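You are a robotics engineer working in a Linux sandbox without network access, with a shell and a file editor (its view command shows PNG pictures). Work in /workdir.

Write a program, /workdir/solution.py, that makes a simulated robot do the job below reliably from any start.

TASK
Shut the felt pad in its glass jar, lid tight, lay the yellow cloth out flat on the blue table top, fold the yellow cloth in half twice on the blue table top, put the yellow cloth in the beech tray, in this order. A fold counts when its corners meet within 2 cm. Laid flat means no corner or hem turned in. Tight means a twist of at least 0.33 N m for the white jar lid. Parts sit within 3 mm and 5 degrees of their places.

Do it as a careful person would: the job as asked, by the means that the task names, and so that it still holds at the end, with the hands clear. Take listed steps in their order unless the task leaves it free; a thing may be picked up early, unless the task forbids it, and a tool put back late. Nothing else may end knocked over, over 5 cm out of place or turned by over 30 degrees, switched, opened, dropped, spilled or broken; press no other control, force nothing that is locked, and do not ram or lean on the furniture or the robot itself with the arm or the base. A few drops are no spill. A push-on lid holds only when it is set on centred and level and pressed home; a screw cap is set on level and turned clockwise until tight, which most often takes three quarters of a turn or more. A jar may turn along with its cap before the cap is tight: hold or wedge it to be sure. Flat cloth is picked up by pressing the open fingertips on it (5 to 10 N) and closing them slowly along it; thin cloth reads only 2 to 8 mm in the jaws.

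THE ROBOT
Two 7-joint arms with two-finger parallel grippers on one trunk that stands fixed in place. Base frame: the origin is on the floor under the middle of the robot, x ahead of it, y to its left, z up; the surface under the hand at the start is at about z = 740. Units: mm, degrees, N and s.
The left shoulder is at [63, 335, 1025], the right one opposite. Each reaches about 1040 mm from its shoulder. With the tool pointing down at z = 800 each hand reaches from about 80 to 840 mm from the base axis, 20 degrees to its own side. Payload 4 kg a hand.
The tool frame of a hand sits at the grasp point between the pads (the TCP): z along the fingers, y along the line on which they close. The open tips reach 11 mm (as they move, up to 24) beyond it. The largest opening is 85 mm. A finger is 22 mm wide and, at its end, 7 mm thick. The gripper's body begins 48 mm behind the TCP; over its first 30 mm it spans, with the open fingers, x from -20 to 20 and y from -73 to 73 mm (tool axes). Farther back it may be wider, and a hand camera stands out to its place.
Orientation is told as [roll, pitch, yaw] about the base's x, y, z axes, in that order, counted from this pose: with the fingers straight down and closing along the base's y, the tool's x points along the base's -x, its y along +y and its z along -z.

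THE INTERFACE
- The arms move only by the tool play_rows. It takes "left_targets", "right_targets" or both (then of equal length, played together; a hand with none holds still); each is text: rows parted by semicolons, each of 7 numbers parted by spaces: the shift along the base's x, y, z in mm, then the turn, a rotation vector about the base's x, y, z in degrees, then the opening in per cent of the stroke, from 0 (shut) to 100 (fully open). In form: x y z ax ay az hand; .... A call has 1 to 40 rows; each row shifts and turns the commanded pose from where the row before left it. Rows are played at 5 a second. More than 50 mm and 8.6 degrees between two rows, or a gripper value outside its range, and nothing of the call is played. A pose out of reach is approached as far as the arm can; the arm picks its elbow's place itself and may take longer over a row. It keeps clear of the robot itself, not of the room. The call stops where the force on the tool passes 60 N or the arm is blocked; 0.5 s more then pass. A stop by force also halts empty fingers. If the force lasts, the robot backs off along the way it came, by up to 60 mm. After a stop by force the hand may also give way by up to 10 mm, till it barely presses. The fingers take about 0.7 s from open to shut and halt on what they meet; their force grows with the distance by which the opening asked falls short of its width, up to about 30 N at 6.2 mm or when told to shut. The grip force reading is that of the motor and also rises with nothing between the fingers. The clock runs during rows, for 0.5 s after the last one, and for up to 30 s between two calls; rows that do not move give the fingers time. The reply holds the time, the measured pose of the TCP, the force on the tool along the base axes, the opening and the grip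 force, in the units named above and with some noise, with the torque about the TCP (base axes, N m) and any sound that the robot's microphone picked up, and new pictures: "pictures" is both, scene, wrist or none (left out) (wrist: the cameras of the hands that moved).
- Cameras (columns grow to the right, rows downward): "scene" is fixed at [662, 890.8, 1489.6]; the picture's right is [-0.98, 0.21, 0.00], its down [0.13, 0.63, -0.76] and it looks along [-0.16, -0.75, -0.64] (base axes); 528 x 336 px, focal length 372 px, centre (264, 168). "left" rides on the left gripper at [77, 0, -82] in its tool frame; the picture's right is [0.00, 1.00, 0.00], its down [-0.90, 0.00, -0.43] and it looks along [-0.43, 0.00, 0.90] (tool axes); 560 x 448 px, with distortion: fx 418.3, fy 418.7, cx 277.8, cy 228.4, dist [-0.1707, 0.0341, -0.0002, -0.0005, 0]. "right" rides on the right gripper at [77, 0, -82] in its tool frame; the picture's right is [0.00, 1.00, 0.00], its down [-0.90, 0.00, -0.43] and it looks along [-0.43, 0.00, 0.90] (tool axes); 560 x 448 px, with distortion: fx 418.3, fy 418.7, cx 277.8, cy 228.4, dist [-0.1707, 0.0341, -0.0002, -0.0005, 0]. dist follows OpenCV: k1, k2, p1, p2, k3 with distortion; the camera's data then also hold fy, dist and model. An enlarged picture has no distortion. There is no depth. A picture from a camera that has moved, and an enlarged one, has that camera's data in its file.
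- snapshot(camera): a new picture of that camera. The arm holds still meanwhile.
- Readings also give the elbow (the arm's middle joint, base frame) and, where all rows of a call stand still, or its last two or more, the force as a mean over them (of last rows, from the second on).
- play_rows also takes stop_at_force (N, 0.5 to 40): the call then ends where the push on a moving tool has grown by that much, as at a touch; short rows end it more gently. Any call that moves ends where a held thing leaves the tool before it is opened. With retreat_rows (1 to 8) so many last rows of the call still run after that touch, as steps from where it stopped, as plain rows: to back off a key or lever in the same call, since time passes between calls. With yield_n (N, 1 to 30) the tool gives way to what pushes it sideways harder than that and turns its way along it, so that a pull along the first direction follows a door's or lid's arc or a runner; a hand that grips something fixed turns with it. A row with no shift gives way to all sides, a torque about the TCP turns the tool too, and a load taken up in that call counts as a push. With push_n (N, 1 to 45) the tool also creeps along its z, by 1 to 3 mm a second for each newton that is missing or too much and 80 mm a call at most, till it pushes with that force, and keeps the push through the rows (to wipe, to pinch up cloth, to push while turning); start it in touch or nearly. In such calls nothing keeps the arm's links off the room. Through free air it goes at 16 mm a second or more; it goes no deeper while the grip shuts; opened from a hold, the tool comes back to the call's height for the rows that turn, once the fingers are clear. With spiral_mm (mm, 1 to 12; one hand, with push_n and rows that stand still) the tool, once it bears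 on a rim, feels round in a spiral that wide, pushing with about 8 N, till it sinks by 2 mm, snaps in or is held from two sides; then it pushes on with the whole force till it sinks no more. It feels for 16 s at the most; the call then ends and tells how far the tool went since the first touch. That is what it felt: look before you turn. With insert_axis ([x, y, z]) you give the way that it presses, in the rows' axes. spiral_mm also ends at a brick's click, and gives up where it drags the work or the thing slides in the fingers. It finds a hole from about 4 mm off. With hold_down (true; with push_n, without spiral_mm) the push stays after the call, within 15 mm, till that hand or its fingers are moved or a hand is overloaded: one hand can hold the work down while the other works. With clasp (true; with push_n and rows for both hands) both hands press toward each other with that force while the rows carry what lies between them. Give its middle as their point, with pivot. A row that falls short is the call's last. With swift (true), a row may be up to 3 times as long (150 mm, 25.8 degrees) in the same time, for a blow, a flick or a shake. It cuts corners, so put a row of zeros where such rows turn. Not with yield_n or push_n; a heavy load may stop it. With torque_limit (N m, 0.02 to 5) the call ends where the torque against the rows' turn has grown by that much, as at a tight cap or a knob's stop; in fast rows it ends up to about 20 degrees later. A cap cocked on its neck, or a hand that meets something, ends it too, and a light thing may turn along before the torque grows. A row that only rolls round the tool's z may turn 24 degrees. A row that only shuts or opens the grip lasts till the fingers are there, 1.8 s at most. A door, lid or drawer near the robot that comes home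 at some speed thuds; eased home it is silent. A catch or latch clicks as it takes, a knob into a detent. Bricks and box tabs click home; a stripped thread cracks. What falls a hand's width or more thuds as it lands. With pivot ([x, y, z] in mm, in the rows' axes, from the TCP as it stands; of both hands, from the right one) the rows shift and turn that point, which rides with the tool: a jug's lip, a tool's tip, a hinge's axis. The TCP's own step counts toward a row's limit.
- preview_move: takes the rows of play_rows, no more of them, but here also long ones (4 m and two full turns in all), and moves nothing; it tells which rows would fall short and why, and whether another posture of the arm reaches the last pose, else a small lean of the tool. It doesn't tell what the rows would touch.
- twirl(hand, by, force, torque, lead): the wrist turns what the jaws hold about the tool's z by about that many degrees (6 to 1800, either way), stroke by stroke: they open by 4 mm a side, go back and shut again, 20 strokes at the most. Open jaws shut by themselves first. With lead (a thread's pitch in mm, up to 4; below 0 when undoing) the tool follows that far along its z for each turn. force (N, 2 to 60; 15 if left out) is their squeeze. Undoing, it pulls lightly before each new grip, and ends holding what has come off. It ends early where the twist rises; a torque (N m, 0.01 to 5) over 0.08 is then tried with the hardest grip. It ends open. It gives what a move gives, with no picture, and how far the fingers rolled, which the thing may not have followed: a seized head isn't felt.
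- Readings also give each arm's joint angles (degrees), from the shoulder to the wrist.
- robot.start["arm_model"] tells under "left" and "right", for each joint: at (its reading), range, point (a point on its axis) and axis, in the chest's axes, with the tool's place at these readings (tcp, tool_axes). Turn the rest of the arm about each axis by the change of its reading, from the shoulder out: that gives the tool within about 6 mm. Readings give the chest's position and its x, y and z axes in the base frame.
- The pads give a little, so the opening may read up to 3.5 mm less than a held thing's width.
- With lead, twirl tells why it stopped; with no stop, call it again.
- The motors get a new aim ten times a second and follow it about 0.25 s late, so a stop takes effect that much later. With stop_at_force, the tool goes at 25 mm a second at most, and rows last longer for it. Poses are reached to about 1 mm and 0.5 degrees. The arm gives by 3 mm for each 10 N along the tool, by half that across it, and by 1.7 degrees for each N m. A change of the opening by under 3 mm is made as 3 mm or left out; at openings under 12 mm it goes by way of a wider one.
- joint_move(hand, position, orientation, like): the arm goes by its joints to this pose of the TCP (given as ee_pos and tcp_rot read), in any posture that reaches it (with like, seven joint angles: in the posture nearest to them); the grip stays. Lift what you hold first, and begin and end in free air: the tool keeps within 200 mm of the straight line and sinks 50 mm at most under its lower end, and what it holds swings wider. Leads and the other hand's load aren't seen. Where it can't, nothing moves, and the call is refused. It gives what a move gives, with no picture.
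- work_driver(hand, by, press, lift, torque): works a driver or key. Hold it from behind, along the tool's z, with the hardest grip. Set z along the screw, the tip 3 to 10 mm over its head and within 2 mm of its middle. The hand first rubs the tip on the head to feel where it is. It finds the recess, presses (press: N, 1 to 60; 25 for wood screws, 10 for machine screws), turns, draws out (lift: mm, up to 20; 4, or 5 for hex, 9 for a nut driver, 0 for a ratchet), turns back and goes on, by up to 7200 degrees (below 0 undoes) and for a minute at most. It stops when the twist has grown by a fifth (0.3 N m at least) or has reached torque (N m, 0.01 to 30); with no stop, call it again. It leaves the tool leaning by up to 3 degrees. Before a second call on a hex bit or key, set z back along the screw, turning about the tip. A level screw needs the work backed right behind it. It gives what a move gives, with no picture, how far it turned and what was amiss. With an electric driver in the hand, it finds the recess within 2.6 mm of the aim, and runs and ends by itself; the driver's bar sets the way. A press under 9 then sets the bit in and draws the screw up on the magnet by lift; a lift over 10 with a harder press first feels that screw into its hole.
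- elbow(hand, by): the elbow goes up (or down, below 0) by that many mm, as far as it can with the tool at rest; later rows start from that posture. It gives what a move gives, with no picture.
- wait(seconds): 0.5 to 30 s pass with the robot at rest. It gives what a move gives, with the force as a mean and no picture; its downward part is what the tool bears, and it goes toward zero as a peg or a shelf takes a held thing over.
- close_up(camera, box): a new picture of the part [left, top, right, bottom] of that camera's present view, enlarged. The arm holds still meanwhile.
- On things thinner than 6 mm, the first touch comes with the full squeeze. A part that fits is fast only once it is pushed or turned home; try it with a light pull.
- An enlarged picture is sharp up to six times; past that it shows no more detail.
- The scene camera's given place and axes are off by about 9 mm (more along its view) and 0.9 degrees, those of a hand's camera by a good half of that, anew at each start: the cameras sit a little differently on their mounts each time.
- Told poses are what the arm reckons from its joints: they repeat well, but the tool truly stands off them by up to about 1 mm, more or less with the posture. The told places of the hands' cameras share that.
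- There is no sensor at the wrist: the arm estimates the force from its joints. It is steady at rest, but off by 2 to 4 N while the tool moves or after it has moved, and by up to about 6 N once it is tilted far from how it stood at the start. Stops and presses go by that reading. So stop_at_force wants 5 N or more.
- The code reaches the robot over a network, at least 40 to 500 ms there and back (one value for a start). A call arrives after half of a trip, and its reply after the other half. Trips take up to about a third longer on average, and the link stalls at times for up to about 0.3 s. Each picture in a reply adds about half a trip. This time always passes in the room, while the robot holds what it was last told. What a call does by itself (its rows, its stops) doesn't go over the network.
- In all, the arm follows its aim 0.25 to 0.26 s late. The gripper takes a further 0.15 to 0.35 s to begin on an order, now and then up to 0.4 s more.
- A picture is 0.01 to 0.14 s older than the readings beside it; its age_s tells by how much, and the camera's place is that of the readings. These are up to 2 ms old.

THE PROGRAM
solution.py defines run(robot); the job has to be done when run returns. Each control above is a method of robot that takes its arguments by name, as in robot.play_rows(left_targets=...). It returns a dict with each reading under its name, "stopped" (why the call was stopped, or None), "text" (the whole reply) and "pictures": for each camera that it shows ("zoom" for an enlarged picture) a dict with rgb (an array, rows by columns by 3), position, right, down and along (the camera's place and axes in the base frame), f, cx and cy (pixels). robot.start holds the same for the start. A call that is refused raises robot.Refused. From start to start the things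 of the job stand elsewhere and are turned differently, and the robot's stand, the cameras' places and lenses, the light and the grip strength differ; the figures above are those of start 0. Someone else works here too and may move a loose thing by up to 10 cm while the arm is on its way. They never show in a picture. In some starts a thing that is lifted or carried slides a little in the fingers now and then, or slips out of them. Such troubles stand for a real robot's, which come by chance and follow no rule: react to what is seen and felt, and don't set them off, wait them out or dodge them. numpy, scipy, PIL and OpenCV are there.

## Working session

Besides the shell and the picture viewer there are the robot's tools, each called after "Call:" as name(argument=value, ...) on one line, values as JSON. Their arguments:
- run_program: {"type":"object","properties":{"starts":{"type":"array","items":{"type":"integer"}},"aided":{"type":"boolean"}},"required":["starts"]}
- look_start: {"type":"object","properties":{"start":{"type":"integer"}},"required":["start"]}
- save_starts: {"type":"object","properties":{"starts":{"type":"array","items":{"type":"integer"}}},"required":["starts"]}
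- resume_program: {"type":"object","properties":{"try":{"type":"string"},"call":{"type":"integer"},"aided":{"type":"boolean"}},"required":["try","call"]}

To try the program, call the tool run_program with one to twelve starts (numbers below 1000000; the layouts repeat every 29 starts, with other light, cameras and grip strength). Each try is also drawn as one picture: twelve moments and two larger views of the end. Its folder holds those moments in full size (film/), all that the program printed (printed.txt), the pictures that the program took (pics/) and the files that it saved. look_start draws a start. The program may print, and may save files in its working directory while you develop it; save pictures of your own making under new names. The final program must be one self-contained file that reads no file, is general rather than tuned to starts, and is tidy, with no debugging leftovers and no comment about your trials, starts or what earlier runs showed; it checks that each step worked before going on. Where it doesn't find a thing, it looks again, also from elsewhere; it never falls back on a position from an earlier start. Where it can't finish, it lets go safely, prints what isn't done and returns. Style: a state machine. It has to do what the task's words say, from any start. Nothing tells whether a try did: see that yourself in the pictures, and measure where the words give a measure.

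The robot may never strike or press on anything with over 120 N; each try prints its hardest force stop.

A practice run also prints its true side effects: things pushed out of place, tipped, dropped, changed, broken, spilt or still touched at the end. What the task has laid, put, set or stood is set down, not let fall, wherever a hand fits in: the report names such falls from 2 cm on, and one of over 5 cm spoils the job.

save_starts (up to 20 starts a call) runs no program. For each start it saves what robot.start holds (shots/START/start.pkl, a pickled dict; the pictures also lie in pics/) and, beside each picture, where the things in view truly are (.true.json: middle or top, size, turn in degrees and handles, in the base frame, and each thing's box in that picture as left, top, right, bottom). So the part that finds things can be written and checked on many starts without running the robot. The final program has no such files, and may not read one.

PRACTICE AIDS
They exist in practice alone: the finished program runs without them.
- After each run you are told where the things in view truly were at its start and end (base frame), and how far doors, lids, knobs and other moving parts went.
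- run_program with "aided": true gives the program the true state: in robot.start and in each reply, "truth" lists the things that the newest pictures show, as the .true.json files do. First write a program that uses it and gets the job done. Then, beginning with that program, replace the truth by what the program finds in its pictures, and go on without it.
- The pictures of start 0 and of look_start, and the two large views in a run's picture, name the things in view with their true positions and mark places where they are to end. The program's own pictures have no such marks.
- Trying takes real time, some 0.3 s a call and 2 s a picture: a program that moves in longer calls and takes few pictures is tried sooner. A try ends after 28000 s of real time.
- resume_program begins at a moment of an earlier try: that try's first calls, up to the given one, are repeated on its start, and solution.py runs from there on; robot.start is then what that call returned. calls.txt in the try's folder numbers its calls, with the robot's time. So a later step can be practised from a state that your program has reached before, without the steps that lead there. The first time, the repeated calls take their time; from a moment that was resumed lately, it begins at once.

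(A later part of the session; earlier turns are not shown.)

```bash
cd /workdir && cat src/a_base.py
```

```text
"""Shut the pad in its jar, lay the cloth flat, fold it twice and put it in the tray."""
import heapq
import itertools
from dataclasses import dataclass, field, replace
from functools import cached_property, lru_cache

import cv2
import numpy as np
from scipy import ndimage
from scipy.optimize import least_squares
from scipy.spatial.distance import cdist
from scipy.spatial.transform import Rotation

SIDES = ("left", "right")
OTHER = {"left": "right", "right": "left"}
SHOULDER = {"left": np.array([63.0, 335.0, 1025.0]), "right": np.array([63.0, -335.0, 1025.0])}
UPPER_ARM, FOREARM, WRIST = 420.8, 314.3, 309.5
STROKE = 85.0
TOP = 740.0
TRAVEL = TOP + 150.0
CAMERA = np.array([77.0, 0.0, -82.0])
UP = np.array([0.0, 0.0, 1.0])
DOWN = [0.0, 0.0, -1.0]
BLUE_TINTS = np.array([-0.28, -0.38])
TRAY_RIM, TRAY_FLOOR, TRAY_HALF = TOP + 35.0, TOP + 6.0, np.array([130.0, 125.0])
TOP_HALF = np.array([500.0, 232.0])
CLOTH = np.array([376.0, 347.0])

# Balls (x, y, z, radius) in the tool frame that enclose a hand and its camera.
HAND = np.array([[0, 0, 8, 16], [0, 45, -55, 28], [0, -45, -55, 28], [0, 0, -125, 42], [-38, 0, -105, 24],
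                 [80, 0, -100, 24], [55, 22, -155, 30], [55, -22, -155, 30], [0, 0, -220, 46],
                 [0, 0, -WRIST, 52]], float)
RADII = np.concatenate([HAND[:, 3], [76.0], np.full(9, 60.0)])  # with those round the shoulder and the links
STAND = np.array([165.0, 470.0, 890.0])  # the front, the ends and the top of the plate that the arms stand on
POST = 45.0  # the room to be left round the robot's middle


class Trouble(Exception):
    """A step did not work; the state machine decides how to go on."""


# ---------------------------------------------------------------- geometry

def norm(v):
    return float(np.linalg.norm(v))


def unit(v):
    return np.asarray(v, float) / max(norm(v), 1e-9)


def wrap(angle):
    return (angle + 180.0) % 360.0 - 180.0


def bearing(v):
    return float(np.degrees(np.arctan2(v[1], v[0])))


def ray(angle):
    return np.array([np.cos(np.radians(angle)), np.sin(np.radians(angle))])


def left_of(v):
    return np.array([-v[1], v[0]])


def turned(v, angle):
    c, s = ray(angle)
    return c * np.asarray(v) + s * left_of(v)


def at(xy, z):
    return np.array([xy[0], xy[1], z], float)


def tip_length(gap):
    """How far the fingertips stand beyond the TCP at this opening."""
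    return float(np.interp(gap, [0, 25, 40, 58, 72, 85], [24, 23.4, 22, 19, 15.5, 11]))


def leaning(lean):
    return cv2.Rodrigues(np.radians([lean[1], -lean[0], 0.0]))[0]


@lru_cache(maxsize=50000)
def tool_axes(heading, *lean):
    c, s = ray(heading)
    return leaning(lean) @ np.array([[c, s, 0.0], [s, -c, 0.0], [0.0, 0.0, -1.0]])


@dataclass
class Pose:
    """TCP place, bearing of the camera side, the way (degrees) that the fingers lean from straight down,
    and how much the pose is disliked where there is a choice."""
    p: np.ndarray
    heading: float
    lean: np.ndarray = (0.0, 0.0)
    cost: float = 0.0

    def __post_init__(self):
        self.p, self.lean = np.array(self.p, float), np.array(self.lean, float)

    @property
    def axes(self):
        return tool_axes(float(self.heading), *self.lean.tolist())

    @staticmethod
    def of(p, axes):
        z = axes[:, 2]
        lean = np.degrees(np.arctan2(norm(z[:2]), -z[2])) * unit(z[:2])
        return Pose(p, bearing((leaning(lean).T @ axes)[:, 0]), lean)

    def shifted(self, d):
        return replace(self, p=self.p + d)

    def raised(self, dz):
        return self.shifted(UP * dz)

    def carrying(self, local):
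        """The pose that puts this point of the tool, and not the TCP, at the place."""
        return self.shifted(-self.axes @ local)


def read_pose(reply, side):
    turn = Rotation.from_euler("xyz", reply[side + "_tcp_rot"], degrees=True).as_matrix()
    return Pose.of(reply[side + "_ee_pos"], turn @ np.diag([-1.0, 1.0, -1.0]))


def azimuth(side, p):
    return bearing(np.asarray(p)[:2] - SHOULDER[side][:2])


def spin(side, pose):
    return wrap(pose.heading - azimuth(side, pose.p))


def turn_about(a, b, axis):
    return np.degrees(np.arctan2((np.cross(a, b) * axis).sum(-1), (a * b).sum(-1)))


def units(vectors):
    return vectors / np.maximum(np.linalg.norm(vectors, axis=-1, keepdims=True), 1e-9)


def postures(side, poses):
    """For each pose, with the elbow up: whether the arm reaches it, its joint angles, and balls that enclose it."""
    p, axes = np.array([pose.p for pose in poses]), np.array([pose.axes for pose in poses])
    span = p - WRIST * axes[:, :, 2] - SHOULDER[side]
    d = np.linalg.norm(span, axis=1, keepdims=True)
    along = np.clip((UPPER_ARM ** 2 - FOREARM ** 2 + d * d) / (2 * d), 0.0, UPPER_ARM)
    upper = span / d * along + units(UP - span * span[:, 2:] / d ** 2) * np.sqrt(UPPER_ARM ** 2 - along ** 2)
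    fore = units(span - upper)
    hinge = units(np.cross(UP, span))
    bend = units(np.cross(fore, axes[:, :, 2]))
    bend[(bend * hinge).sum(1) < -0.3] *= -1.0
    mirror = 1.0 if side == "left" else -1.0
    joints = np.column_stack([
        -mirror * np.degrees(np.arctan2(span[:, 1], span[:, 0])), turn_about(UP, upper, hinge), np.zeros(len(p)),
        turn_about(upper, fore, hinge), mirror * turn_about(hinge, bend, fore), turn_about(fore, axes[:, :, 2], bend),
        mirror * turn_about(-bend, axes[:, :, 1], axes[:, :, 2])])
    reached = (d[:, 0] > 255.0) & (d[:, 0] < 722.0) & (np.abs(joints[:, [0, 5, 6]]) < [125.0, 110.0, 160.0]).all(1)
    links = [SHOULDER[side] + upper * part for part in (0.0, 0.2, 0.4, 0.6, 0.8, 1.0)]
    links += [SHOULDER[side] + upper + (span - upper) * part for part in (0.2, 0.4, 0.6, 0.8)]
    centres = np.concatenate([p[:, None] + np.einsum("nij,kj->nki", axes, HAND[:, :3]), np.stack(links, 1)], 1)
    return reached, joints, centres


def arm_gaps(left, right, tips=True):
    """The gap between the two arms, for each pairing of their sets of balls; with or without the fingertips."""
    apart = cdist(left.reshape(-1, 3), right.reshape(-1, 3)).reshape(len(left), len(RADII), len(right), len(RADII))
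    skip = 0 if tips else 1
    return (apart - RADII[:, None, None] - RADII)[:, skip:, :, skip:].min(axis=(1, 3))


@dataclass
class Patch:
    """A level rectangle with the axes u and v."""
    centre: np.ndarray
    u: np.ndarray
    half: np.ndarray

    @property
    def v(self):
        return left_of(self.u)

    def point(self, u, v):
        return self.centre + u * self.u + v * self.v

    @property
    def corners(self):
        return np.array([self.point(*self.half * signs) for signs in ((-1, -1), (1, -1), (1, 1), (-1, 1))])

    def local(self, xy):
        return (np.asarray(xy, float)[..., :2] - self.centre) @ np.array([self.u, self.v]).T

    def margin(self, xy):
        """How far inside of the edges the outermost of these points lies."""
        return float((self.half - np.abs(self.local(xy))).min())

    def grid(self, step, border=0.0):
        """Places all over it, in columns along u and rows along v."""
        u, v = np.meshgrid(*(np.arange(-size, size + 1e-6, step) for size in self.half + border))
        return self.centre + u[..., None] * self.u + v[..., None] * self.v

    @staticmethod
    def around(points):
        """The smallest one round the points, with u along its longer side."""
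        centre, size, angle = cv2.minAreaRect(np.asarray(points, np.float32))
        return Patch(np.array(centre), ray(angle + 90.0 * (size[0] < size[1])), np.array([max(size), min(size)]) / 2)


@dataclass
class Table(Patch):
    """The blue top: u runs along it to the right, v away from the robot, where a wall stands behind it.
    What the hands have to keep off is given as upright cylinders: x, y, top, radius."""
    things: np.ndarray = field(default_factory=lambda: np.zeros((0, 4)))

    @staticmethod
    def around(points):
        top = Patch.around(points)
        return Table(top.centre, top.u if top.v @ top.centre > 0 else -top.u, top.half)

    def room(self, centres, radii):
        """For each set of balls, its distance from the nearest of the things."""
        if not len(self.things):
            return np.full(len(centres), np.inf)
        beside = cdist(centres.reshape(-1, 3)[:, :2], self.things[:, :2]).reshape(*centres.shape[:2], -1) - self.things[:, 3]
        above = centres[:, :, 2:] - self.things[:, 2]
        return (np.hypot(np.maximum(beside, 0.0), np.maximum(above, 0.0)) - radii[:, None]).min(axis=(1, 2))

    def possible(self, side, poses, gap=0.0):
        """Those of the poses that the arm reaches without touching anything, the cheapest first, and the balls for each."""
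        if not poses:
            return [], []
        reached, joints, balls = postures(side, poses)
        off_wall = (self.local(balls)[:, :, 1] + RADII).max(1) < self.half[1] + 6.0
        off_top = (balls[:, 1:, 2] - RADII[1:]).min(1) > TOP + 2.0
        off_stand = ((np.dstack([balls[:, :, 0], np.abs(balls[:, :, 1]), balls[:, :, 2]]) - STAND).max(2) > RADII).all(1)
        off_post = (np.linalg.norm(balls[:, :, :2], axis=2) > RADII + POST).all(1)
        kept = np.flatnonzero(reached & off_wall & off_top & off_stand & off_post)
        if not len(kept):
            return [], []
        fingers = np.array([[0.0, k * (gap / 2 + out), tip_length(gap) - back] for k in (-1, 1) for out, back in ((2, 9), (10, 36))])
        centres = np.array([poses[i].p + fingers @ poses[i].axes.T for i in kept])
        room = self.room(np.concatenate([centres, balls[kept, 1:len(HAND)]], 1),
                         np.concatenate([[10.0, 15.0, 10.0, 15.0], HAND[1:, 3]]))
        costs = np.maximum(0.0, 20.0 - room) + np.maximum(0.0, 38.0 - joints[kept, 3])
        found = [(replace(poses[i], cost=poses[i].cost + cost), i) for i, cost, free in zip(kept, costs, room) if free > 1.0]
        found.sort(key=lambda item: item[0].cost)
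        return [pose for pose, _ in found], balls[[i for _, i in found]]

    def rest(self, side):
        """Where an arm waits, out to its own side."""
        out = 1.0 if side == "left" else -1.0
        way = out * (25.0 + 1.3 * max(0.0, out * bearing(self.v)))
        return Pose(at(SHOULDER[side][:2] + 390.0 * ray(way), 1060.0), way)

    def first(self, side, poses, gap=0.0):
        """The cheapest possible one of the poses, with the other arm at rest; or None."""
        poses, balls = self.possible(side, list(poses), gap)
        resting = postures(OTHER[side], [self.rest(OTHER[side])])[2]
        return next((pose for pose, arm in zip(poses, balls) if arm_gaps(arm[None], resting)[0, 0] > 20.0), None)

    def clear(self, side, pose):
        """The pose taken up and back to where the hand can travel and turn."""
        back = max(0.0, self.local(pose.p)[1] - self.half[1] + 150.0)
        pose = pose.shifted(at(-back * self.v, max(0.0, TRAVEL - pose.p[2])))
        span = pose.p - WRIST * pose.axes[:, 2] - SHOULDER[side]
        return pose.shifted(at(-unit(span[:2]) * 1.2 * max(0.0, norm(span) - 712.0), 0.0))

    def way(self, side, start, goal, gap=STROKE):
        """The steps from one pose to another by way of free air."""
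        return [Step(self.clear(side, start)), Step(self.clear(side, goal), gap), Step(goal)]

    def choose(self, offers, gap=0.0, apart=12.0):
        """Of the poses on offer for one or both hands, the cheapest possible that keep the arms apart; or None."""
        if len(offers) == 1:
            found = {side: self.first(side, poses, gap) for side, poses in offers.items()}
            return found if all(found.values()) else None
        found = {side: self.possible(side, poses, gap) for side, poses in offers.items()}
        if not all(poses for poses, _ in found.values()):
            return None
        (left, left_balls), (right, right_balls) = ((found[side][0][:24], found[side][1][:24]) for side in SIDES)
        gaps = arm_gaps(left_balls, right_balls)
        cost = np.add.outer([pose.cost for pose in left], [pose.cost for pose in right])
        cost = cost + 0.6 * np.clip(apart + 30.0 - gaps, 0.0, None) + 1e6 * (gaps < apart)
        i, j = np.unravel_index(cost.argmin(), cost.shape)
        return None if cost[i, j] >= 1e6 else {"left": left[i], "right": right[j]}


# ---------------------------------------------------------------- motion

@dataclass
class Step:
    """A straight stretch of a hand's way. No pose: stand still. No gap: keep the grip."""
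    pose: Pose = None
    gap: float = None
    speed: float = 230.0
    rows: int = 1
    ramp: bool = False


def rows_between(start, goal, swing, first_gap, last_gap, count):
    """Rows of shift, turn and opening (mm) from one pose to another, the heading changing by `swing`."""
    rows, axes = [], start.axes
    for part in np.arange(1, count + 1) / count:
        tool = Pose(goal.p, start.heading + swing * part, start.lean + (goal.lean - start.lean) * part).axes
        rows.append([*(goal.p - start.p) / count, *Rotation.from_matrix(tool @ axes.T).as_rotvec(degrees=True),
                     first_gap + (last_gap - first_gap) * part])
        axes = tool
    return rows


def targets(rows, part):
    """A part of each hand's rows as the robot takes them."""
    def text(row):
        return " ".join(f"{x:.3f}" for x in (*row[:6], np.clip(100.0 * row[6] / STROKE, 0.0, 100.0)))

    return {side + "_targets": "; ".join(map(text, rows[side][part])) for side in rows}


class Arms:
    """Plays ways of one or both hands as rows, and keeps the newest readings."""

    def __init__(self, robot):
        self.robot = robot
        self.reply = robot.start
        self.asked = {side: STROKE for side in SIDES}

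    def pose(self, side):
        return read_pose(self.reply, side)

    def gap(self, side):
        return self.reply[side + "_finger_gap"]

    def force(self, side):
        return np.array(self.reply[side + "_contact_force"], float)

    def call(self, control, **arguments):
        try:
            reply = getattr(self.robot, control)(**arguments)
        except self.robot.Refused as refusal:
            raise Trouble(f"{control} was refused: {refusal}")
        if "left_ee_pos" in reply:
            self.reply = reply
        return reply

    def play(self, ways, pictures="none", **options):
        """Plays lists of steps, side by side; returns why the robot stopped early, or None."""
        rows = self._rows(ways)
        self.asked.update({side: rows[side][-1][-1] for side in ways})
        total = len(next(iter(rows.values())))
        for first in range(0, total, 40):
            reply = self.call("play_rows", pictures=pictures if first + 40 >= total else "none",
                              **targets(rows, slice(first, first + 40)), **options)
            if reply["stopped"]:
                return reply["stopped"]
        return None

    def can_play(self, ways):
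        """Asks the robot whether its arms could go these ways from where they stand."""
        try:
            return "fall short" not in self.call("preview_move", **targets(self._rows(ways, coarse=True), slice(40)))["text"]
        except Trouble:
            return False

    def _rows(self, ways, coarse=False):
        now = {side: (self.pose(side), self._spin(side), self.asked[side]) for side in ways}
        rows = {side: [] for side in ways}
        for steps in itertools.zip_longest(*ways.values(), fillvalue=Step()):
            stretches, count = {}, 1
            for side, step in zip(ways, steps):
                start, start_spin, gap = now[side]
                goal = step.pose or start
                now[side] = (goal, spin(side, goal) if step.pose else start_spin, gap if step.gap is None else step.gap)
                swing = wrap(azimuth(side, goal.p) - azimuth(side, start.p)) + now[side][1] - start_spin
                turn = np.hypot(swing, norm(goal.lean - start.lean))
                wanted = turn / 45.0 if coarse else max(step.rows, norm(goal.p - start.p) / (step.speed / 5), turn / 7.6)
                count = max(count, int(np.ceil(wanted - 1e-6)))
                stretches[side] = (start, goal, swing, gap if step.ramp else now[side][2], now[side][2])
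            for side in ways:
                rows[side] += rows_between(*stretches[side], count)
        return rows

    def _spin(self, side):
        """The hand's heading from its arm's azimuth, counted on the side that the last joint stands on."""
        pose = self.pose(side)
        joint = self.reply[side + "_joint angles"][6] * (-1.0 if side == "left" else 1.0)
        return joint + wrap(spin(side, pose) - joint)

    def go(self, ways, tolerance=6.0, **options):
        """Plays the ways through free air and makes sure that the hands got to their ends."""
        stopped = self.play(ways, **options)
        goals = {side: [step for step in way if step.pose][-1:] for side, way in ways.items()}
        goals = {side: way for side, way in goals.items() if way}
        if not stopped and self._miss(goals) > tolerance:
            stopped = self.play(goals, **options)
        if stopped or self._miss(goals) > tolerance:
            raise Trouble(stopped or "a hand fell short of its aim")

    def _miss(self, goals):
        misses = [max(norm(way[0].pose.p - self.pose(side).p),
                      np.degrees(Rotation.from_matrix(way[0].pose.axes @ self.pose(side).axes.T).magnitude()))
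                  for side, way in goals.items()]
        return max(misses, default=0.0)

    def swing(self, side, pose):
        """Goes to a pose in free air by the joints, ending with the elbow up."""
        angles = Rotation.from_matrix(pose.axes @ np.diag([-1.0, 1.0, -1.0])).as_euler("xyz", degrees=True)
        self.call("joint_move", hand=side, position=pose.p.round(1).tolist(), orientation=angles.round(2).tolist(),
                  like=postures(side, [pose])[1][0].round(1).tolist())
```

```bash
cd /workdir && cat src/c_shape.py src/e_cell.py src/dev.py src/exp5.py src/explib4.py src/exp4.py
```

```text
def find_tray(view, table):
    """The tray by its rim, or None if it does not show whole."""
    xy = table.grid(2.0, 30.0)
    wood = ndimage.binary_fill_holes(view.sample(view.wooden, xy, TRAY_RIM) > 0.5)
    found = blobs(cv2.morphologyEx(wood.astype(np.uint8), cv2.MORPH_OPEN,
                                   cv2.getStructuringElement(cv2.MORPH_ELLIPSE, (31, 31))))
    tray = Patch.around(xy[found[0][:, 1], found[0][:, 0]]) if found else None
    return replace(tray, half=TRAY_HALF) if tray and np.abs(tray.half - TRAY_HALF).max() < 15.0 else None


@dataclass
class Corner:
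    """A place on the cloth's outline to take it by: the way along the line to be held, the way into the cloth,
    and the best angle between the latter and the line on which the fingers close. The fingers stand `inset` along
    that line, the outer one `outer` into the cloth. An `exact` pinch can't be turned or shifted to fit."""
    point: np.ndarray
    along: np.ndarray
    inward: np.ndarray
    angle: float = 0.0
    inset: float = 9.0
    outer: float = 7.0
    exact: bool = False


@dataclass
class Outline:
    """The cloth's outline, anticlockwise at steps of 2 mm, and whether all of it showed."""
    points: np.ndarray
    whole: bool = True

    @staticmethod
    def through(points, whole=True):
        points = np.vstack([points, points[:1]])
        lengths = np.concatenate([[0.0], np.cumsum(np.linalg.norm(np.diff(points, axis=0), axis=1))])
        marks = np.arange(0.0, lengths[-1], 2.0)
        return Outline(np.column_stack([np.interp(marks, lengths, points[:, k]) for k in (0, 1)]), whole)

    @staticmethod
    def find(view, table, level=TOP + 2.0):
        xy = table.grid(1.0, 60.0)
        yellow = ndimage.binary_closing(view.yellow, iterations=2)
        yellow &= ndimage.binary_dilation(ndimage.binary_erosion(yellow, iterations=2), iterations=5)
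        found = blobs(view.sample(yellow, xy, level) > 0.5, least=2500)
        if not found:
            return None
        rows, columns = found[0][::-1, 1], found[0][::-1, 0]
        hidden = view.sample(ndimage.binary_dilation(view.hidden, iterations=3), xy[rows, columns][None], level)[0] > 0
        on_top = (np.abs(table.local(xy[rows, columns])) < table.half - 8.0).all(1)
        points = ndimage.gaussian_filter1d(xy[rows, columns], 1.2, axis=0, mode="wrap")
        return Outline.through(points, not (hidden & on_top).any())

    @property
    def share(self):
        """The part of the cloth's full area that the outline encloses."""
        return cv2.contourArea(self.points.astype(np.float32)) / CLOTH.prod()

    @property
    def middle(self):
        moments = cv2.moments(self.points.astype(np.float32))
        return np.array([moments["m10"], moments["m01"]]) / moments["m00"]

    def depth(self, xy):
        """How far inside of the outline a place lies."""
        return cv2.pointPolygonTest(self.points.astype(np.float32), (float(xy[0]), float(xy[1])), True)

    def stretch(self, index, sense, start, end):
        """The points from start to end mm on from the index, forward (sense 1) or back (sense -1)."""
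        return self.points[(index + sense * np.arange(int(start / 2), int(end / 2) + 1)) % len(self.points)]

    def way(self, index, sense, start=6.0, end=36.0):
        """The way that the outline takes from the index."""
        run = self.stretch(index, sense, start, end)
        return unit(run[len(run) // 2:].mean(0) - run[:len(run) // 2].mean(0))

    def angle(self, index):
        """The inner angle of the outline at the index."""
        return (bearing(self.way(index, -1)) - bearing(self.way(index, 1))) % 360.0

    def tips(self):
        """The indices of the outline's outer corners."""
        before, after = self.points - np.roll(self.points, 7, 0), np.roll(self.points, -7, 0) - self.points
        turns = wrap(np.degrees(np.arctan2(after[:, 1], after[:, 0]) - np.arctan2(before[:, 1], before[:, 0])))
        return np.flatnonzero((turns > 26.0) & (turns == ndimage.maximum_filter1d(turns, 17, mode="wrap")))

    def straight(self, index, sense):
        """For how many mm the outline runs on from the index without a bend."""
        run = self.stretch(index, sense, 0.0, 410.0) - self.points[index]
        bows = np.abs(run @ left_of(units(run).T)) * (np.arange(len(run))[:, None] <= np.arange(len(run)))
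        bent = bows.max(0) > 4.0 + 0.035 * np.linalg.norm(run, axis=1)
        return 2.0 * (np.argmax(bent) - 1 if bent.any() else len(run) - 1)

    def corner(self, first, second):
        """The corner that points out between two ways at right angles, by the stretches of outline next to it."""
        index = int((self.points @ (first + second)).argmax())
        near = self.stretch(index, 1, -40.0, 40.0)
        return first * np.percentile(near @ first, 88) + second * np.percentile(near @ second, 88)

    def corners(self):
        """The four corners of a roughly square-cornered outline, anticlockwise, starting with a long side."""
        box = Patch.around(self.points)
        return np.array([self.corner(box.u * i, box.v * j) for i, j in ((-1, -1), (1, -1), (1, 1), (-1, 1))])


def sides_of(corners):
    return np.linalg.norm(np.roll(corners, -1, 0) - corners, axis=1)


def side_corners(corners, k):
    """The two corners of the side from the k-th corner of a rectangle to the next."""
    along = unit(corners[(k + 1) % 4] - corners[k])
    return [Corner(corners[k], along, left_of(along)), Corner(corners[(k + 1) % 4], -along, left_of(along))]


# ---------------------------------------------------------------- looking about

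def view_offers(side, target, distance, spin_by=0.0, aim=(17.0, 0.0), slant=0.0):
    """Poses from which the hand's camera sees the target, as nearly `slant` from straight above as may be."""
    way = azimuth(side, target)
    for angle in np.arange(-16.0, 57.0, 8.0):
        down, out = ray(angle)
        lean = ray(way) * angle + turned(np.array(aim), way + spin_by)
        if norm(lean) < 66.0:
            yield Pose(target - distance * at(ray(way) * out, -down), way + spin_by, lean, abs(angle - slant)).carrying(CAMERA)


class Cell:
    """The arms and cameras, and what is known of the top and the things on it."""

    def __init__(self, robot):
        self.arms = Arms(robot)
        self.mounts = {camera: np.zeros(6) for camera in SIDES + ("scene",)}
        self.casts = {camera: np.zeros(2) for camera in self.mounts}
        self.top = self.tray = self.outline = None
        self.blue, self.places = [], {}

    def table(self, without=(), cloth=False):
        """The top with the things that the hands have to keep off."""
        things = [[*xy, TOP + disc.height, disc.radius] for disc, xy in self.places.items() if disc not in without]
        if self.tray:
            rim = Outline.through(replace(self.tray, half=self.tray.half - 4.0).corners).points[::8]
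            things += [[*xy, TRAY_RIM, 7.0] for xy in rim]
        if cloth and self.outline:
            spots = np.vstack([self.outline.points[::7], Patch.around(self.outline.points).grid(25.0).reshape(-1, 2)])
            depths = [self.outline.depth(xy) for xy in spots]
            things += [[*xy, TOP + min(25.0 + 1.2 * depth, 85.0), min(depth, 17.0) + 1.0]
                       for xy, depth in zip(spots, depths) if depth > -1.0]
        return replace(self.top, things=np.reshape(things, (-1, 4)))

    def nearer(self, xy):
        return min(SIDES, key=lambda side: norm(xy - SHOULDER[side][:2]))

    def view(self, camera):
        """The camera's picture from the newest reply, or else a new one."""
        picture = (self.arms.reply.get("pictures") or {}).get(camera)
        if picture is None:
            picture = self.arms.call("snapshot", camera=camera)["pictures"][camera]
        cast = View(picture, cast=self.casts[camera]).colour_cast()
        if cast is not None:
            self.casts[camera] = cast
        return View(picture, self.mounts[camera], self.casts[camera])

    def away(self, side):
        return norm(self.arms.pose(side).p - self.top.rest(side).p) > 20.0

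    def retire(self, sides=SIDES):
        """Takes these hands to rest: together, or else one by one, if need be by the joints."""
        arms = self.arms
        ways = {side: self.top.way(side, arms.pose(side), self.top.rest(side)) for side in sides if self.away(side)}
        if ways and arms.can_play(ways):
            return arms.go(ways, tolerance=15.0)
        for side in sorted(ways, key=lambda side: not arms.can_play({side: ways[side]})):
            if arms.can_play({side: ways[side]}):
                arms.go({side: ways[side]}, tolerance=15.0)
            else:
                arms.swing(side, self.top.rest(side))

    def travel(self, goals, gap=STROKE, pictures="none"):
        """Takes empty hands to their goals, and any other to rest. Tells whether there was a way."""
        for _ in range(2):
            ways = {side: self.top.way(side, self.arms.pose(side), goals.get(side) or self.top.rest(side), gap) + [Step(rows=2)]
                    for side in SIDES if side in goals or self.away(side)}
            if self.arms.can_play(ways):
                self.arms.go(ways, pictures=pictures)
                return True
            self.retire()
        return False

    def look(self, side, target, distance, **how):
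        """The view of a hand's camera on the target from this far or a little more; None if the hand can't get there."""
        for further in (0.0, 70.0, 140.0, 210.0):
            pose = self.table().first(side, view_offers(side, target, distance + further, **how))
            if pose and pose.p[2] > TOP + 120.0 and self.travel({side: pose}, pictures="wrist"):
                return self.view(side)
        return None

    def find_top(self):
        """A first idea of the blue top, from the fixed camera; the arms may hide parts of it, each time others."""
        view = self.view("scene")
        self.blue += [view.ground(blob, TOP) for blob in blobs(ndimage.binary_opening(view.blue), least=600)[:2]]
        if not self.blue:
            raise Trouble("the blue top does not show")
        fits = (Table.around(np.vstack(parts)) for count in (1, 2, 3) for parts in itertools.combinations(self.blue, count))
        self.top = min(fits, key=lambda top: norm(top.half - TOP_HALF))

    def survey(self, shift=0.0):
        """Looks over the whole top, and measures it and the tray. Returns the views."""
        views = []
        for part in (0.5, 0.0, -0.55):
            xy = self.top.point(part * self.top.half[0] + shift, 0.0)
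            views.append(self.look(self.nearer(xy), at(xy, TOP), 620.0, slant=8.0 + abs(shift) / 8.0))
        views = list(filter(None, views))
        if len(views) < 2:
            raise Trouble("the top can't be looked over")
        edges = [view.ground(blob, TOP) for view in views for blob in blobs(ndimage.binary_opening(view.blue, iterations=2), 1500)]
        self.top = Table.around(np.vstack([edge for edge in edges if self.top.margin(edge.mean(0)) > 0.0]))
        self.tray = next(filter(None, (find_tray(view, self.top) for view in views)), self.tray)
        outlines = list(filter(None, (Outline.find(view, self.top) for view in views)))
        self.outline = max(outlines, key=lambda outline: (outline.whole, outline.share), default=None)
        return views

    def search(self, discs):
        """Looks for these things all over the top, from other places each time, till all have shown."""
        for shift in (0.0, -110.0, 110.0):
            views = self.survey(shift)
            found = {disc: max((find_disc(view, disc, self.top) for view in views), key=lambda hit: hit[1]) for disc in discs}
            self.places = {disc: xy for disc, (xy, score) in found.items() if score > SHOWN[disc]}
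            if len(self.places) == len(discs) and self.tray:
                return True
        return False

    def spot(self, disc, view):
        """Looks for the thing near its last place; notes and returns how far it has gone, or raises Trouble."""
        xy, score = find_disc(view, disc, self.top, self.places[disc]) if view else (None, 0.0)
        if score < SHOWN[disc]:
            raise Trouble(f"the {disc.name} does not show where it was")
        gone, self.places[disc] = norm(xy - self.places[disc]), xy
        return gone

    def calibrate(self, side, known):
        """Finds how the hand's camera truly sits, from views of the jar's rim; `known`: the jar's place is known well."""
        sights = []
        for distance, spin_by, aim in ((520.0, 0.0, (12.0, 20.0)), (520.0, 0.0, (12.0, -20.0)), (230.0, -60.0, (8.0, -12.0)),
                                       (230.0, 0.0, (34.0, 0.0)), (230.0, 60.0, (8.0, 12.0))):
            view = self.look(side, at(self.places[JAR], JAR.level), distance, spin_by=spin_by, aim=aim)
            xy, score = find_disc(view, JAR, self.top, self.places[JAR], 40.0) if view else (None, 0.0)
            if score > SHOWN[JAR]:
                rim = at(xy, JAR.level)
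                sights.append((view.picture, view.pixels(rim), 0.5 + norm(rim - view.position) / 700.0))

        def misfit(x):
            misses = [(View(picture, x[:6]).ground(pixel, JAR.level)[0] - self.places[JAR] - x[6:]) / spread
                      for picture, pixel, spread in sights]
            return np.concatenate(misses + [x[:3] / 4.0, x[3:6] / 0.4, x[6:] / (1.0 if known else 30.0)])

        fit = least_squares(misfit, np.zeros(8))
        if len(sights) < 3 or np.abs(fit.fun[:-8]).max() > 3.5:
            raise Trouble(f"the views of the jar from the {side} hand do not agree")
        self.mounts[side], self.places[JAR] = fit.x[:6], self.places[JAR] + fit.x[6:]

    def look_at_cloth(self, near, level):
        """The cloth's whole outline, seen from above; it is looked for round `near` first."""
        side, best = self.nearer(near), None
        for hand, distance, spin_by in ((side, 620.0, 0.0), (side, 680.0, 0.0), (side, 680.0, 40.0), (OTHER[side], 680.0, 0.0)):
            view = self.look(hand, at(near, TOP), distance, spin_by=spin_by, aim=(20.0, 0.0), slant=8.0)
            outline = view and Outline.find(view, self.top, level)
            if outline:
                best, near = outline, Patch.around(outline.points).centre
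                if outline.whole:
                    break
        if best is None:
            self.survey()
            best = self.outline
        if best is None:
            raise Trouble("the cloth does not show")
        self.outline = best
        return best

    def look_at_tray(self):
        view = self.look(self.nearer(self.tray.centre), at(self.tray.centre, TOP), 560.0, slant=8.0)
        tray = view and find_tray(view, self.top)
        if tray:
            self.tray = tray
        else:
            self.survey()

    def let_go(self):
        """Sets down whatever the hands may hold, opens them and takes them up."""
        arms = self.arms
        shut = [side for side in SIDES if arms.asked[side] < arms.gap(side) - 1.0]
        if shut and self.top:
            inward = max(60.0 - self.top.half[1] - self.top.local(arms.pose(side).p)[1] for side in shut)
            if inward > 45.0:
                arms.play({side: [Step(arms.pose(side).shifted(at(self.top.v * (inward + 60.0), 0.0)), speed=100.0)] for side in shut})
            for side in shut:
                pose = arms.pose(side)
                arms.play({side: [Step(pose.raised(min(0.0, TOP + 27.0 - pose.p[2])), speed=100.0)]}, stop_at_force=7.0)
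        arms.play({side: [Step(gap=min(STROKE, max(arms.gap(side) + 22.0, PINCH)), rows=5, ramp=True)] for side in SIDES})
        low = [side for side in SIDES if arms.pose(side).p[2] < TRAVEL]
        if low:
            arms.play({side: [Step(arms.pose(side).shifted(-45.0 * arms.pose(side).axes[:, 2] + 10.0 * UP), speed=100.0),
                              Step(arms.pose(side).shifted(-45.0 * arms.pose(side).axes[:, 2] + 110.0 * UP))] for side in low})


# ================================================================ dev only
import os, time, json, pickle, sys, traceback
LOG = open('log.txt', 'w')
START = int(os.path.basename(os.getcwd()).split('start')[-1]) if 'start' in os.path.basename(os.getcwd()) else -1
np.set_printoptions(precision=1, suppress=True, linewidth=200)
def log(*a): print(*a, file=LOG, flush=True)
class Enough(BaseException): pass
class Spy:
    def __init__(s, robot):
        s._r = robot; s.start = robot.start; s.Refused = robot.Refused; s.n = 0; s.truth = {}; s.t0 = time.time(); s.clock = 0
        s._see(robot.start)
    def _see(s, r):
        for x in r.get('truth') or []: s.truth[x['name']] = x
    def __getattr__(s, name):
        def f(**k):
            s.n += 1
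            who = '<'.join([fr.name for fr in traceback.extract_stack()[::-1] if fr.name not in ('f', 'w', 'call', 'play', 'go', 'can_play', '<genexpr>', '<listcomp>', '<dictcomp>')][:2])
            opt = {a: b for a, b in k.items() if not a.endswith('_targets') and (a, b) != ('pictures', 'none') and a != 'insert_axis'}
            try: r = getattr(s._r, name)(**k)
            except s.Refused as e:
                log(f'[{s.n}] {name} {who} {opt} REFUSED {e}'); s.n -= 1; raise
            if name == 'preview_move':
                if 'fall short' in r['text']: log(f'[{s.n}] PREVIEW {who}', r['text'].replace('\n', ' | ').replace('hand would fall short', '').replace('; another posture of the arm reaches the last pose', '')[:230])
                return r
            s._see(r); s.clock = r.get('clock') or s.clock
            hands = [h for h in SIDES if h + '_targets' in k or k.get('hand') == h]
            n = max([k[h + '_targets'].count(';') + 1 for h in SIDES if h + '_targets' in k], default=0)
            o = f"[{s.n}] {r.get('clock')}s {name if name != 'play_rows' else str(n) + 'r'} {who} {opt if opt and name != 'joint_move' else ''}"
            if 'left_ee_pos' in r:
                for h in hands:
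                    P = read_pose(r, h)
                    o += f" |{h[0]} {P.p} h{P.heading:.0f} l{P.lean.round().astype(int)} F{np.array(r[h+'_contact_force'])} Mz{r[h+'_moment'][2]} gap {r[h+'_finger_gap']}/{r[h+'_grasp_force']:.0f}"
            extra = [l for l in r['text'].split('\n') if l.strip() and not l.startswith(('left_', 'right_', 'clock', 'chest', 'taken')) and 'joints allow' not in l]
            if extra and name not in ('snapshot', 'close_up'): o += '\n      ! ' + ' | '.join(extra)[:260]
            log(o)
            return r
        return f
SPY = None; REC = []; JOB = None
LIMIT = float(os.environ.get('LIMIT', 0)) or None
def tcloth():
    c = SPY.truth.get('yellow cloth')
    if not c: return None
    q = np.array(c['own_corners']); d = cdist(q, q)
    return f"open {c['lies_open']} top {c['top_z']} q {q.astype(int).tolist()} sides {[int(d[i, (i + 1) % 4]) for i in range(4)]} diag {int(d[0, 2])},{int(d[1, 3])}"
def tthing(n):
    t = SPY.truth.get(n)
    return t and f"{n[-3:]} {t['centre']} yaw {t['yaw']} tilt {t['tilt']}"
NAMES = {'jar': 'glass jar', 'pad': 'felt pad', 'lid': 'white jar lid', 'shut jar': 'white jar lid'}
def hook(owner, name, after=None, before=None):
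    f = owner[name] if isinstance(owner, dict) else getattr(owner, name)
    def w(*a, **k):
        if before: before(*a, **k)
        r = f(*a, **k)
        if after: after(r, *a, **k)
        return r
    if isinstance(owner, dict): owner[name] = w
    else: setattr(owner, name, w)
def rec(kind, **k):
    REC.append(dict(kind=kind, n=SPY.n, clock=SPY.clock, truth=dict(SPY.truth), **k)); pickle.dump(REC, open('rec.pkl', 'wb'))
def err(disc, xy):
    t = SPY.truth.get(NAMES[disc.name]); return t and (xy - np.array(t['centre'][:2]))
LAST = {}
def _view(r, cell, cam): LAST['view'] = dict(picture=r.picture, mount=cell.mounts[cam].copy(), cast=np.array(cell.casts[cam]), cam=cam)
def _look(o, cloth, *a):
    c = o.corners(); T = cloth.cell.top
    log(f'  LOOK share {o.share:.3f} whole {o.whole} flat {is_flat(o)} sides {sides_of(c).round()} miss {cloth.size and round(fold_miss(o, *cloth.size))} TRUE', tcloth())
    px = View(LAST['view']['picture'], LAST['view']['mount']).pixels(np.column_stack([o.points, np.full(len(o.points), TOP)]))
    box = np.clip([*px.min(0) - 25, *px.max(0) + 25], 0, [560, 448, 560, 448]).astype(int).tolist()
    zoom = SPY.close_up(camera=LAST['view']['cam'], box=box)['pictures']['zoom']
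    rec('look', zoom=zoom, points=o.points, view=LAST['view'], top=(T.centre, T.u, T.half), trail=cloth.trail, size=cloth.size, crease=cloth.crease, tray=(cloth.cell.tray.centre, cloth.cell.tray.u))
def _pinch(cloth, p):
    T = cloth.cell.top; fold = not next(iter(p.carry.holds.values())).gather
    log('  PLAN', f"fold {fold} span {p.carry.span:.0f}->{p.lay.span} cost {p.cost:.0f} turn {p.carry.turn:.0f} way {wrap(bearing(p.lane.way)-bearing(T.u)):.0f} edge {T.local(p.lane.edge).astype(int)}",
        ' '.join(f"{s[0]}{T.local(h.point).astype(int)} cl{wrap(bearing(h.closing)-bearing(T.u)):.0f} tilt{norm(h.lean):.0f}" for s, h in p.carry.holds.items()))
    rec('plan', holds={s: (h.point, h.closing) for s, h in p.carry.holds.items()}, edge=p.lane.edge, way=p.lane.way, fold=fold, span=p.lay.span, lay=(p.lay.glide, p.lay.back, p.lay.smooth), variant=VARIANT.get('name'), cost=p.cost, turn=p.carry.turn)
BASE = 0
def plain(x):
    import dataclasses
    if isinstance(x, Disc): return ('Disc', x.name)
    if dataclasses.is_dataclass(x): return ('DC', type(x).__name__, {f.name: plain(getattr(x, f.name)) for f in dataclasses.fields(x)})
    if isinstance(x, dict): return {plain(k): plain(v) for k, v in x.items()}
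    return x
def fancy(x):
    if isinstance(x, tuple) and len(x) and isinstance(x[0], str) and x[0] == 'Disc': return {d.name: d for d in SHOWN}[x[1]]
    if isinstance(x, tuple) and len(x) and isinstance(x[0], str) and x[0] == 'DC': return globals()[x[1]](**fancy(x[2]))
    if isinstance(x, dict): return {fancy(k): fancy(v) for k, v in x.items()}
    return x
STATES = {}
def save_state(job, name):
    import copy
    own = lambda o, skip: {k: v for k, v in vars(o).items() if k not in skip}
    STATES[SPY.n + BASE] = copy.deepcopy(plain(dict(state=name, cell=own(job.cell, ('arms',)), asked=job.cell.arms.asked, hand=job.jar and job.jar.hand,
                         cloth=own(job.cloth, ('cell', 'arms')), job=own(job, ('cell', 'cloth', 'jar')))))
    pickle.dump(STATES, open('states.pkl', 'wb'))
def load_state(robot, run, n):
    global BASE
    BASE = n; S = fancy(pickle.load(open(f'/workdir/runs/{run}/states.pkl', 'rb'))[n]); job = Job(robot)
    vars(job.cell).update(S['cell']); vars(job.cloth).update(S['cloth']); vars(job).update(S['job']); job.cell.arms.asked = S['asked']
    job.tries = dict.fromkeys(Job.TRIES, 0)
    if S['hand']: job.jar = JarWork(job.cell); job.jar.hand = S['hand']
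    return job, S['state']
def _state(name):
    def before(job):
        log(f'STATE {name} n={SPY.n + BASE} t={SPY.clock} real={time.time() - SPY.t0:.0f}')
        save_state(job, name)
        if STOP(name, SPY.clock): raise Enough()
    return before
STOP = lambda name, clock: clock > 660
for _n in Job.TRIES:
    if hasattr(Job, _n): hook(Job, _n, before=_state(_n))
hook(Cell, 'view', _view)
hook(Cell, 'search', lambda r, c, discs: log('  SEARCH', r, 'top', c.top.centre, f'{bearing(c.top.u):.1f}', c.top.half, 'tray', c.tray and (c.tray.centre, round(bearing(c.tray.u))), (SPY.truth.get('beech tray') or {}).get('centre'), (SPY.truth.get('beech tray') or {}).get('yaw'), {d.name: err(d, xy) for d, xy in c.places.items()}))
hook(globals(), 'find_disc', lambda r, v, d, t, near=None, within=130., least=1.: within < 30 and log(f'  DISC {d.name} within {within} score {r[1]:.2f} err', err(d, r[0])))
hook(Cell, 'spot', lambda r, c, d, *a: log(f'  SPOT {d.name} gone {r:.1f} err', err(d, c.places[d]), *[tthing(n) for n in ('glass jar', 'white jar lid') if d is SHUT_JAR]))
hook(Cell, 'calibrate', lambda r, c, side, known: log('  CAL', side, c.mounts[side][:3], np.array2string(c.mounts[side][3:], precision=2), 'err', err(JAR, c.places[JAR])))
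hook(ClothWork, 'look', _look)
hook(ClothWork, 'pinch', before=_pinch)
hook(ClothWork, 'stretch', lambda r, c, p: log(f'  STRETCH {p.carry.span:.0f} -> {p.carry.span * p.carry.spread:.0f}'))
def _follow(r, c, route, speed, pictures='none'):
    if PEEK and (c.size or not c.arms.asked): SPY.snapshot(camera='scene'); log('     now', tcloth())
PEEK = False
hook(ClothWork, 'follow', _follow)
_print = print
def print(*a, **k):
    _print(*a, **k)
    if 'file' not in k: _print('PRINT', *a, file=LOG, flush=True)
_run = run
def main(robot): _run(robot)
def run(robot):
    global SPY
    SPY = Spy(robot)
    try: main(SPY)
    except Enough: log('ENOUGH')
    except Exception: log(traceback.format_exc()); print('EXC')
    log('END', SPY.clock, f'real {time.time() - SPY.t0:.0f}')

VARS = [dict(name='a', lay=dict(glide=55., back=6., smooth=16., ahead=24.)), dict(name='b', lay=dict(glide=55., back=-3., smooth=16., ahead=10.))]
KV = [START]
def _next(c, o): KV[0] += 1; VARIANT.update(VARS[KV[0] % 2]); log('  VARIANT', VARIANT['name'])
hook(ClothWork, 'spread_out', before=_next)
STOP = lambda name, clock: clock > 900 and name == 'flatten'


def restore(robot, run='021_start6'):
    job = Job(robot); cell = job.cell
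    cell.top = Table(np.array([654.2, -132.8]), ray(-89.7), np.array([506., 242.3]))
    cell.tray = Patch(np.array([636.6, -436.4]), ray(13.), TRAY_HALF)
    cell.mounts['left'] = np.array([-1.9, -3.3, 8.4, .2, -.31, .29]); cell.mounts['right'] = np.array([5., 2.8, 3.2, -.29, .28, -.43])
    cell.places = {SHUT_JAR: cell.top.point(-460, 0)}
    return job

def tips_at(T, spots, gap, z=TOP + 1., leans=(0,)):
    """spots: side -> (xy, closing); both fingertips on the level z"""
    offers = {}
    for s, (xy, cl) in spots.items():
        offers[s] = []
        for sense in (1, -1):
            h = bearing(cl) + 90 * sense
            for t in np.arange(-48., 49., 8.):
                offers[s].append(Pose(at(xy, z), h, ray(h) * t, abs(t) + abs(wrap(h - azimuth(s, xy))) / 50).carrying([-11. * np.sign(t), 0, tip_length(gap)]))
    return T.choose(offers, gap)

def squeeze(A, P, w, push, shift=None, rows=6):
    A.go({s: [Step(p.raised(12.), w, speed=150.)] for s, p in P.items()}, tolerance=12.)
    A.play({s: [Step(rows=9)] for s in P}, push_n=push, insert_axis=[0, 0, -1.])
    A.play({s: [Step(rows=3)] for s in P}, push_n=push, insert_axis=[0, 0, -1.])
    grown = tip_length(14.) - tip_length(w)
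    A.play({s: [Step(A.pose(s).shifted((at(shift[s], 0) if shift else 0) - grown * p.axes[:, 2]), 14., rows=rows, ramp=True), Step(gap=0., rows=2)] for s, p in P.items()}, push_n=push, insert_axis=[0, 0, -1.], pictures='both')
    log('   pinched', tcloth())

def rel(A, marks, speed):
    base = {s: A.pose(s) for s in SIDES}
    return {s: [Step(base[s].shifted(np.array(m, float)), speed=speed) for m in marks] for s in SIDES}

def mid_fold(job, o, k, way, w, push, inset=11.):
    cell, A = job.cell, job.cell.arms; T = cell.table()
    c = o.corners(); ends = [(c[k] + c[(k + 1) % 4]) / 2, (c[(k + 2) % 4] + c[(k + 3) % 4]) / 2]; L = norm(c[k] - c[(k + 1) % 4])
    e = unit(ends[1] - ends[0]); cl = left_of(e); way = cl * np.sign(cl @ way)
    pts = [ends[0] + e * inset, ends[1] - e * inset]
    P = min(filter(None, (tips_at(T, {s: (p, cl) for s, p in zip(ss, pts)}, w) for ss in (SIDES, SIDES[::-1]))), key=cost_of)
    cell.travel({s: p.raised(95.) for s, p in P.items()}, w)
    squeeze(A, P, w, push)
    tail = L / 2 - w / 2
    A.play(rel(A, [at((0, 0), tail + 40)], 120.), pictures='both'); log('   hanging', tcloth())
    A.play(rel(A, [at(-way * 90, 0)], 120.)); A.call('wait', seconds=1.)
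    A.play(rel(A, [at((0, 0), -28), at(way * 60, -58), at(way * (tail + 60), -tail - 5)], 120.), pictures='both'); log('   low', tcloth())
    A.play(rel(A, [at(way * 25, -30)], 60.), pictures='both'); log('   landed', tcloth())
    A.play({s: [Step(rows=4)] for s in P}, push_n=3., insert_axis=[0, 0, -1.])
    A.play({s: [Step(A.pose(s).shifted(at(way * 25, 0)), 50., rows=6, ramp=True), Step(rows=2)] for s in P}, pictures='both'); log('   opened', tcloth())
    A.play(rel(A, [at((0, 0), 90)], 150.))
    job.cloth.expected = np.mean([A.pose(s).p[:2] for s in SIDES], 0) - way * 80
    return job.cloth.look()

def side_along(o, d):
    c = o.corners(); return max(range(4), key=lambda k: unit(c[(k + 1) % 4] - c[k]) @ d)


PEEK = True; STOP = lambda name, clock: False
def main(robot):
    global BASE
    BASE = 166
    job = restore(robot); job.run('flatten')
```

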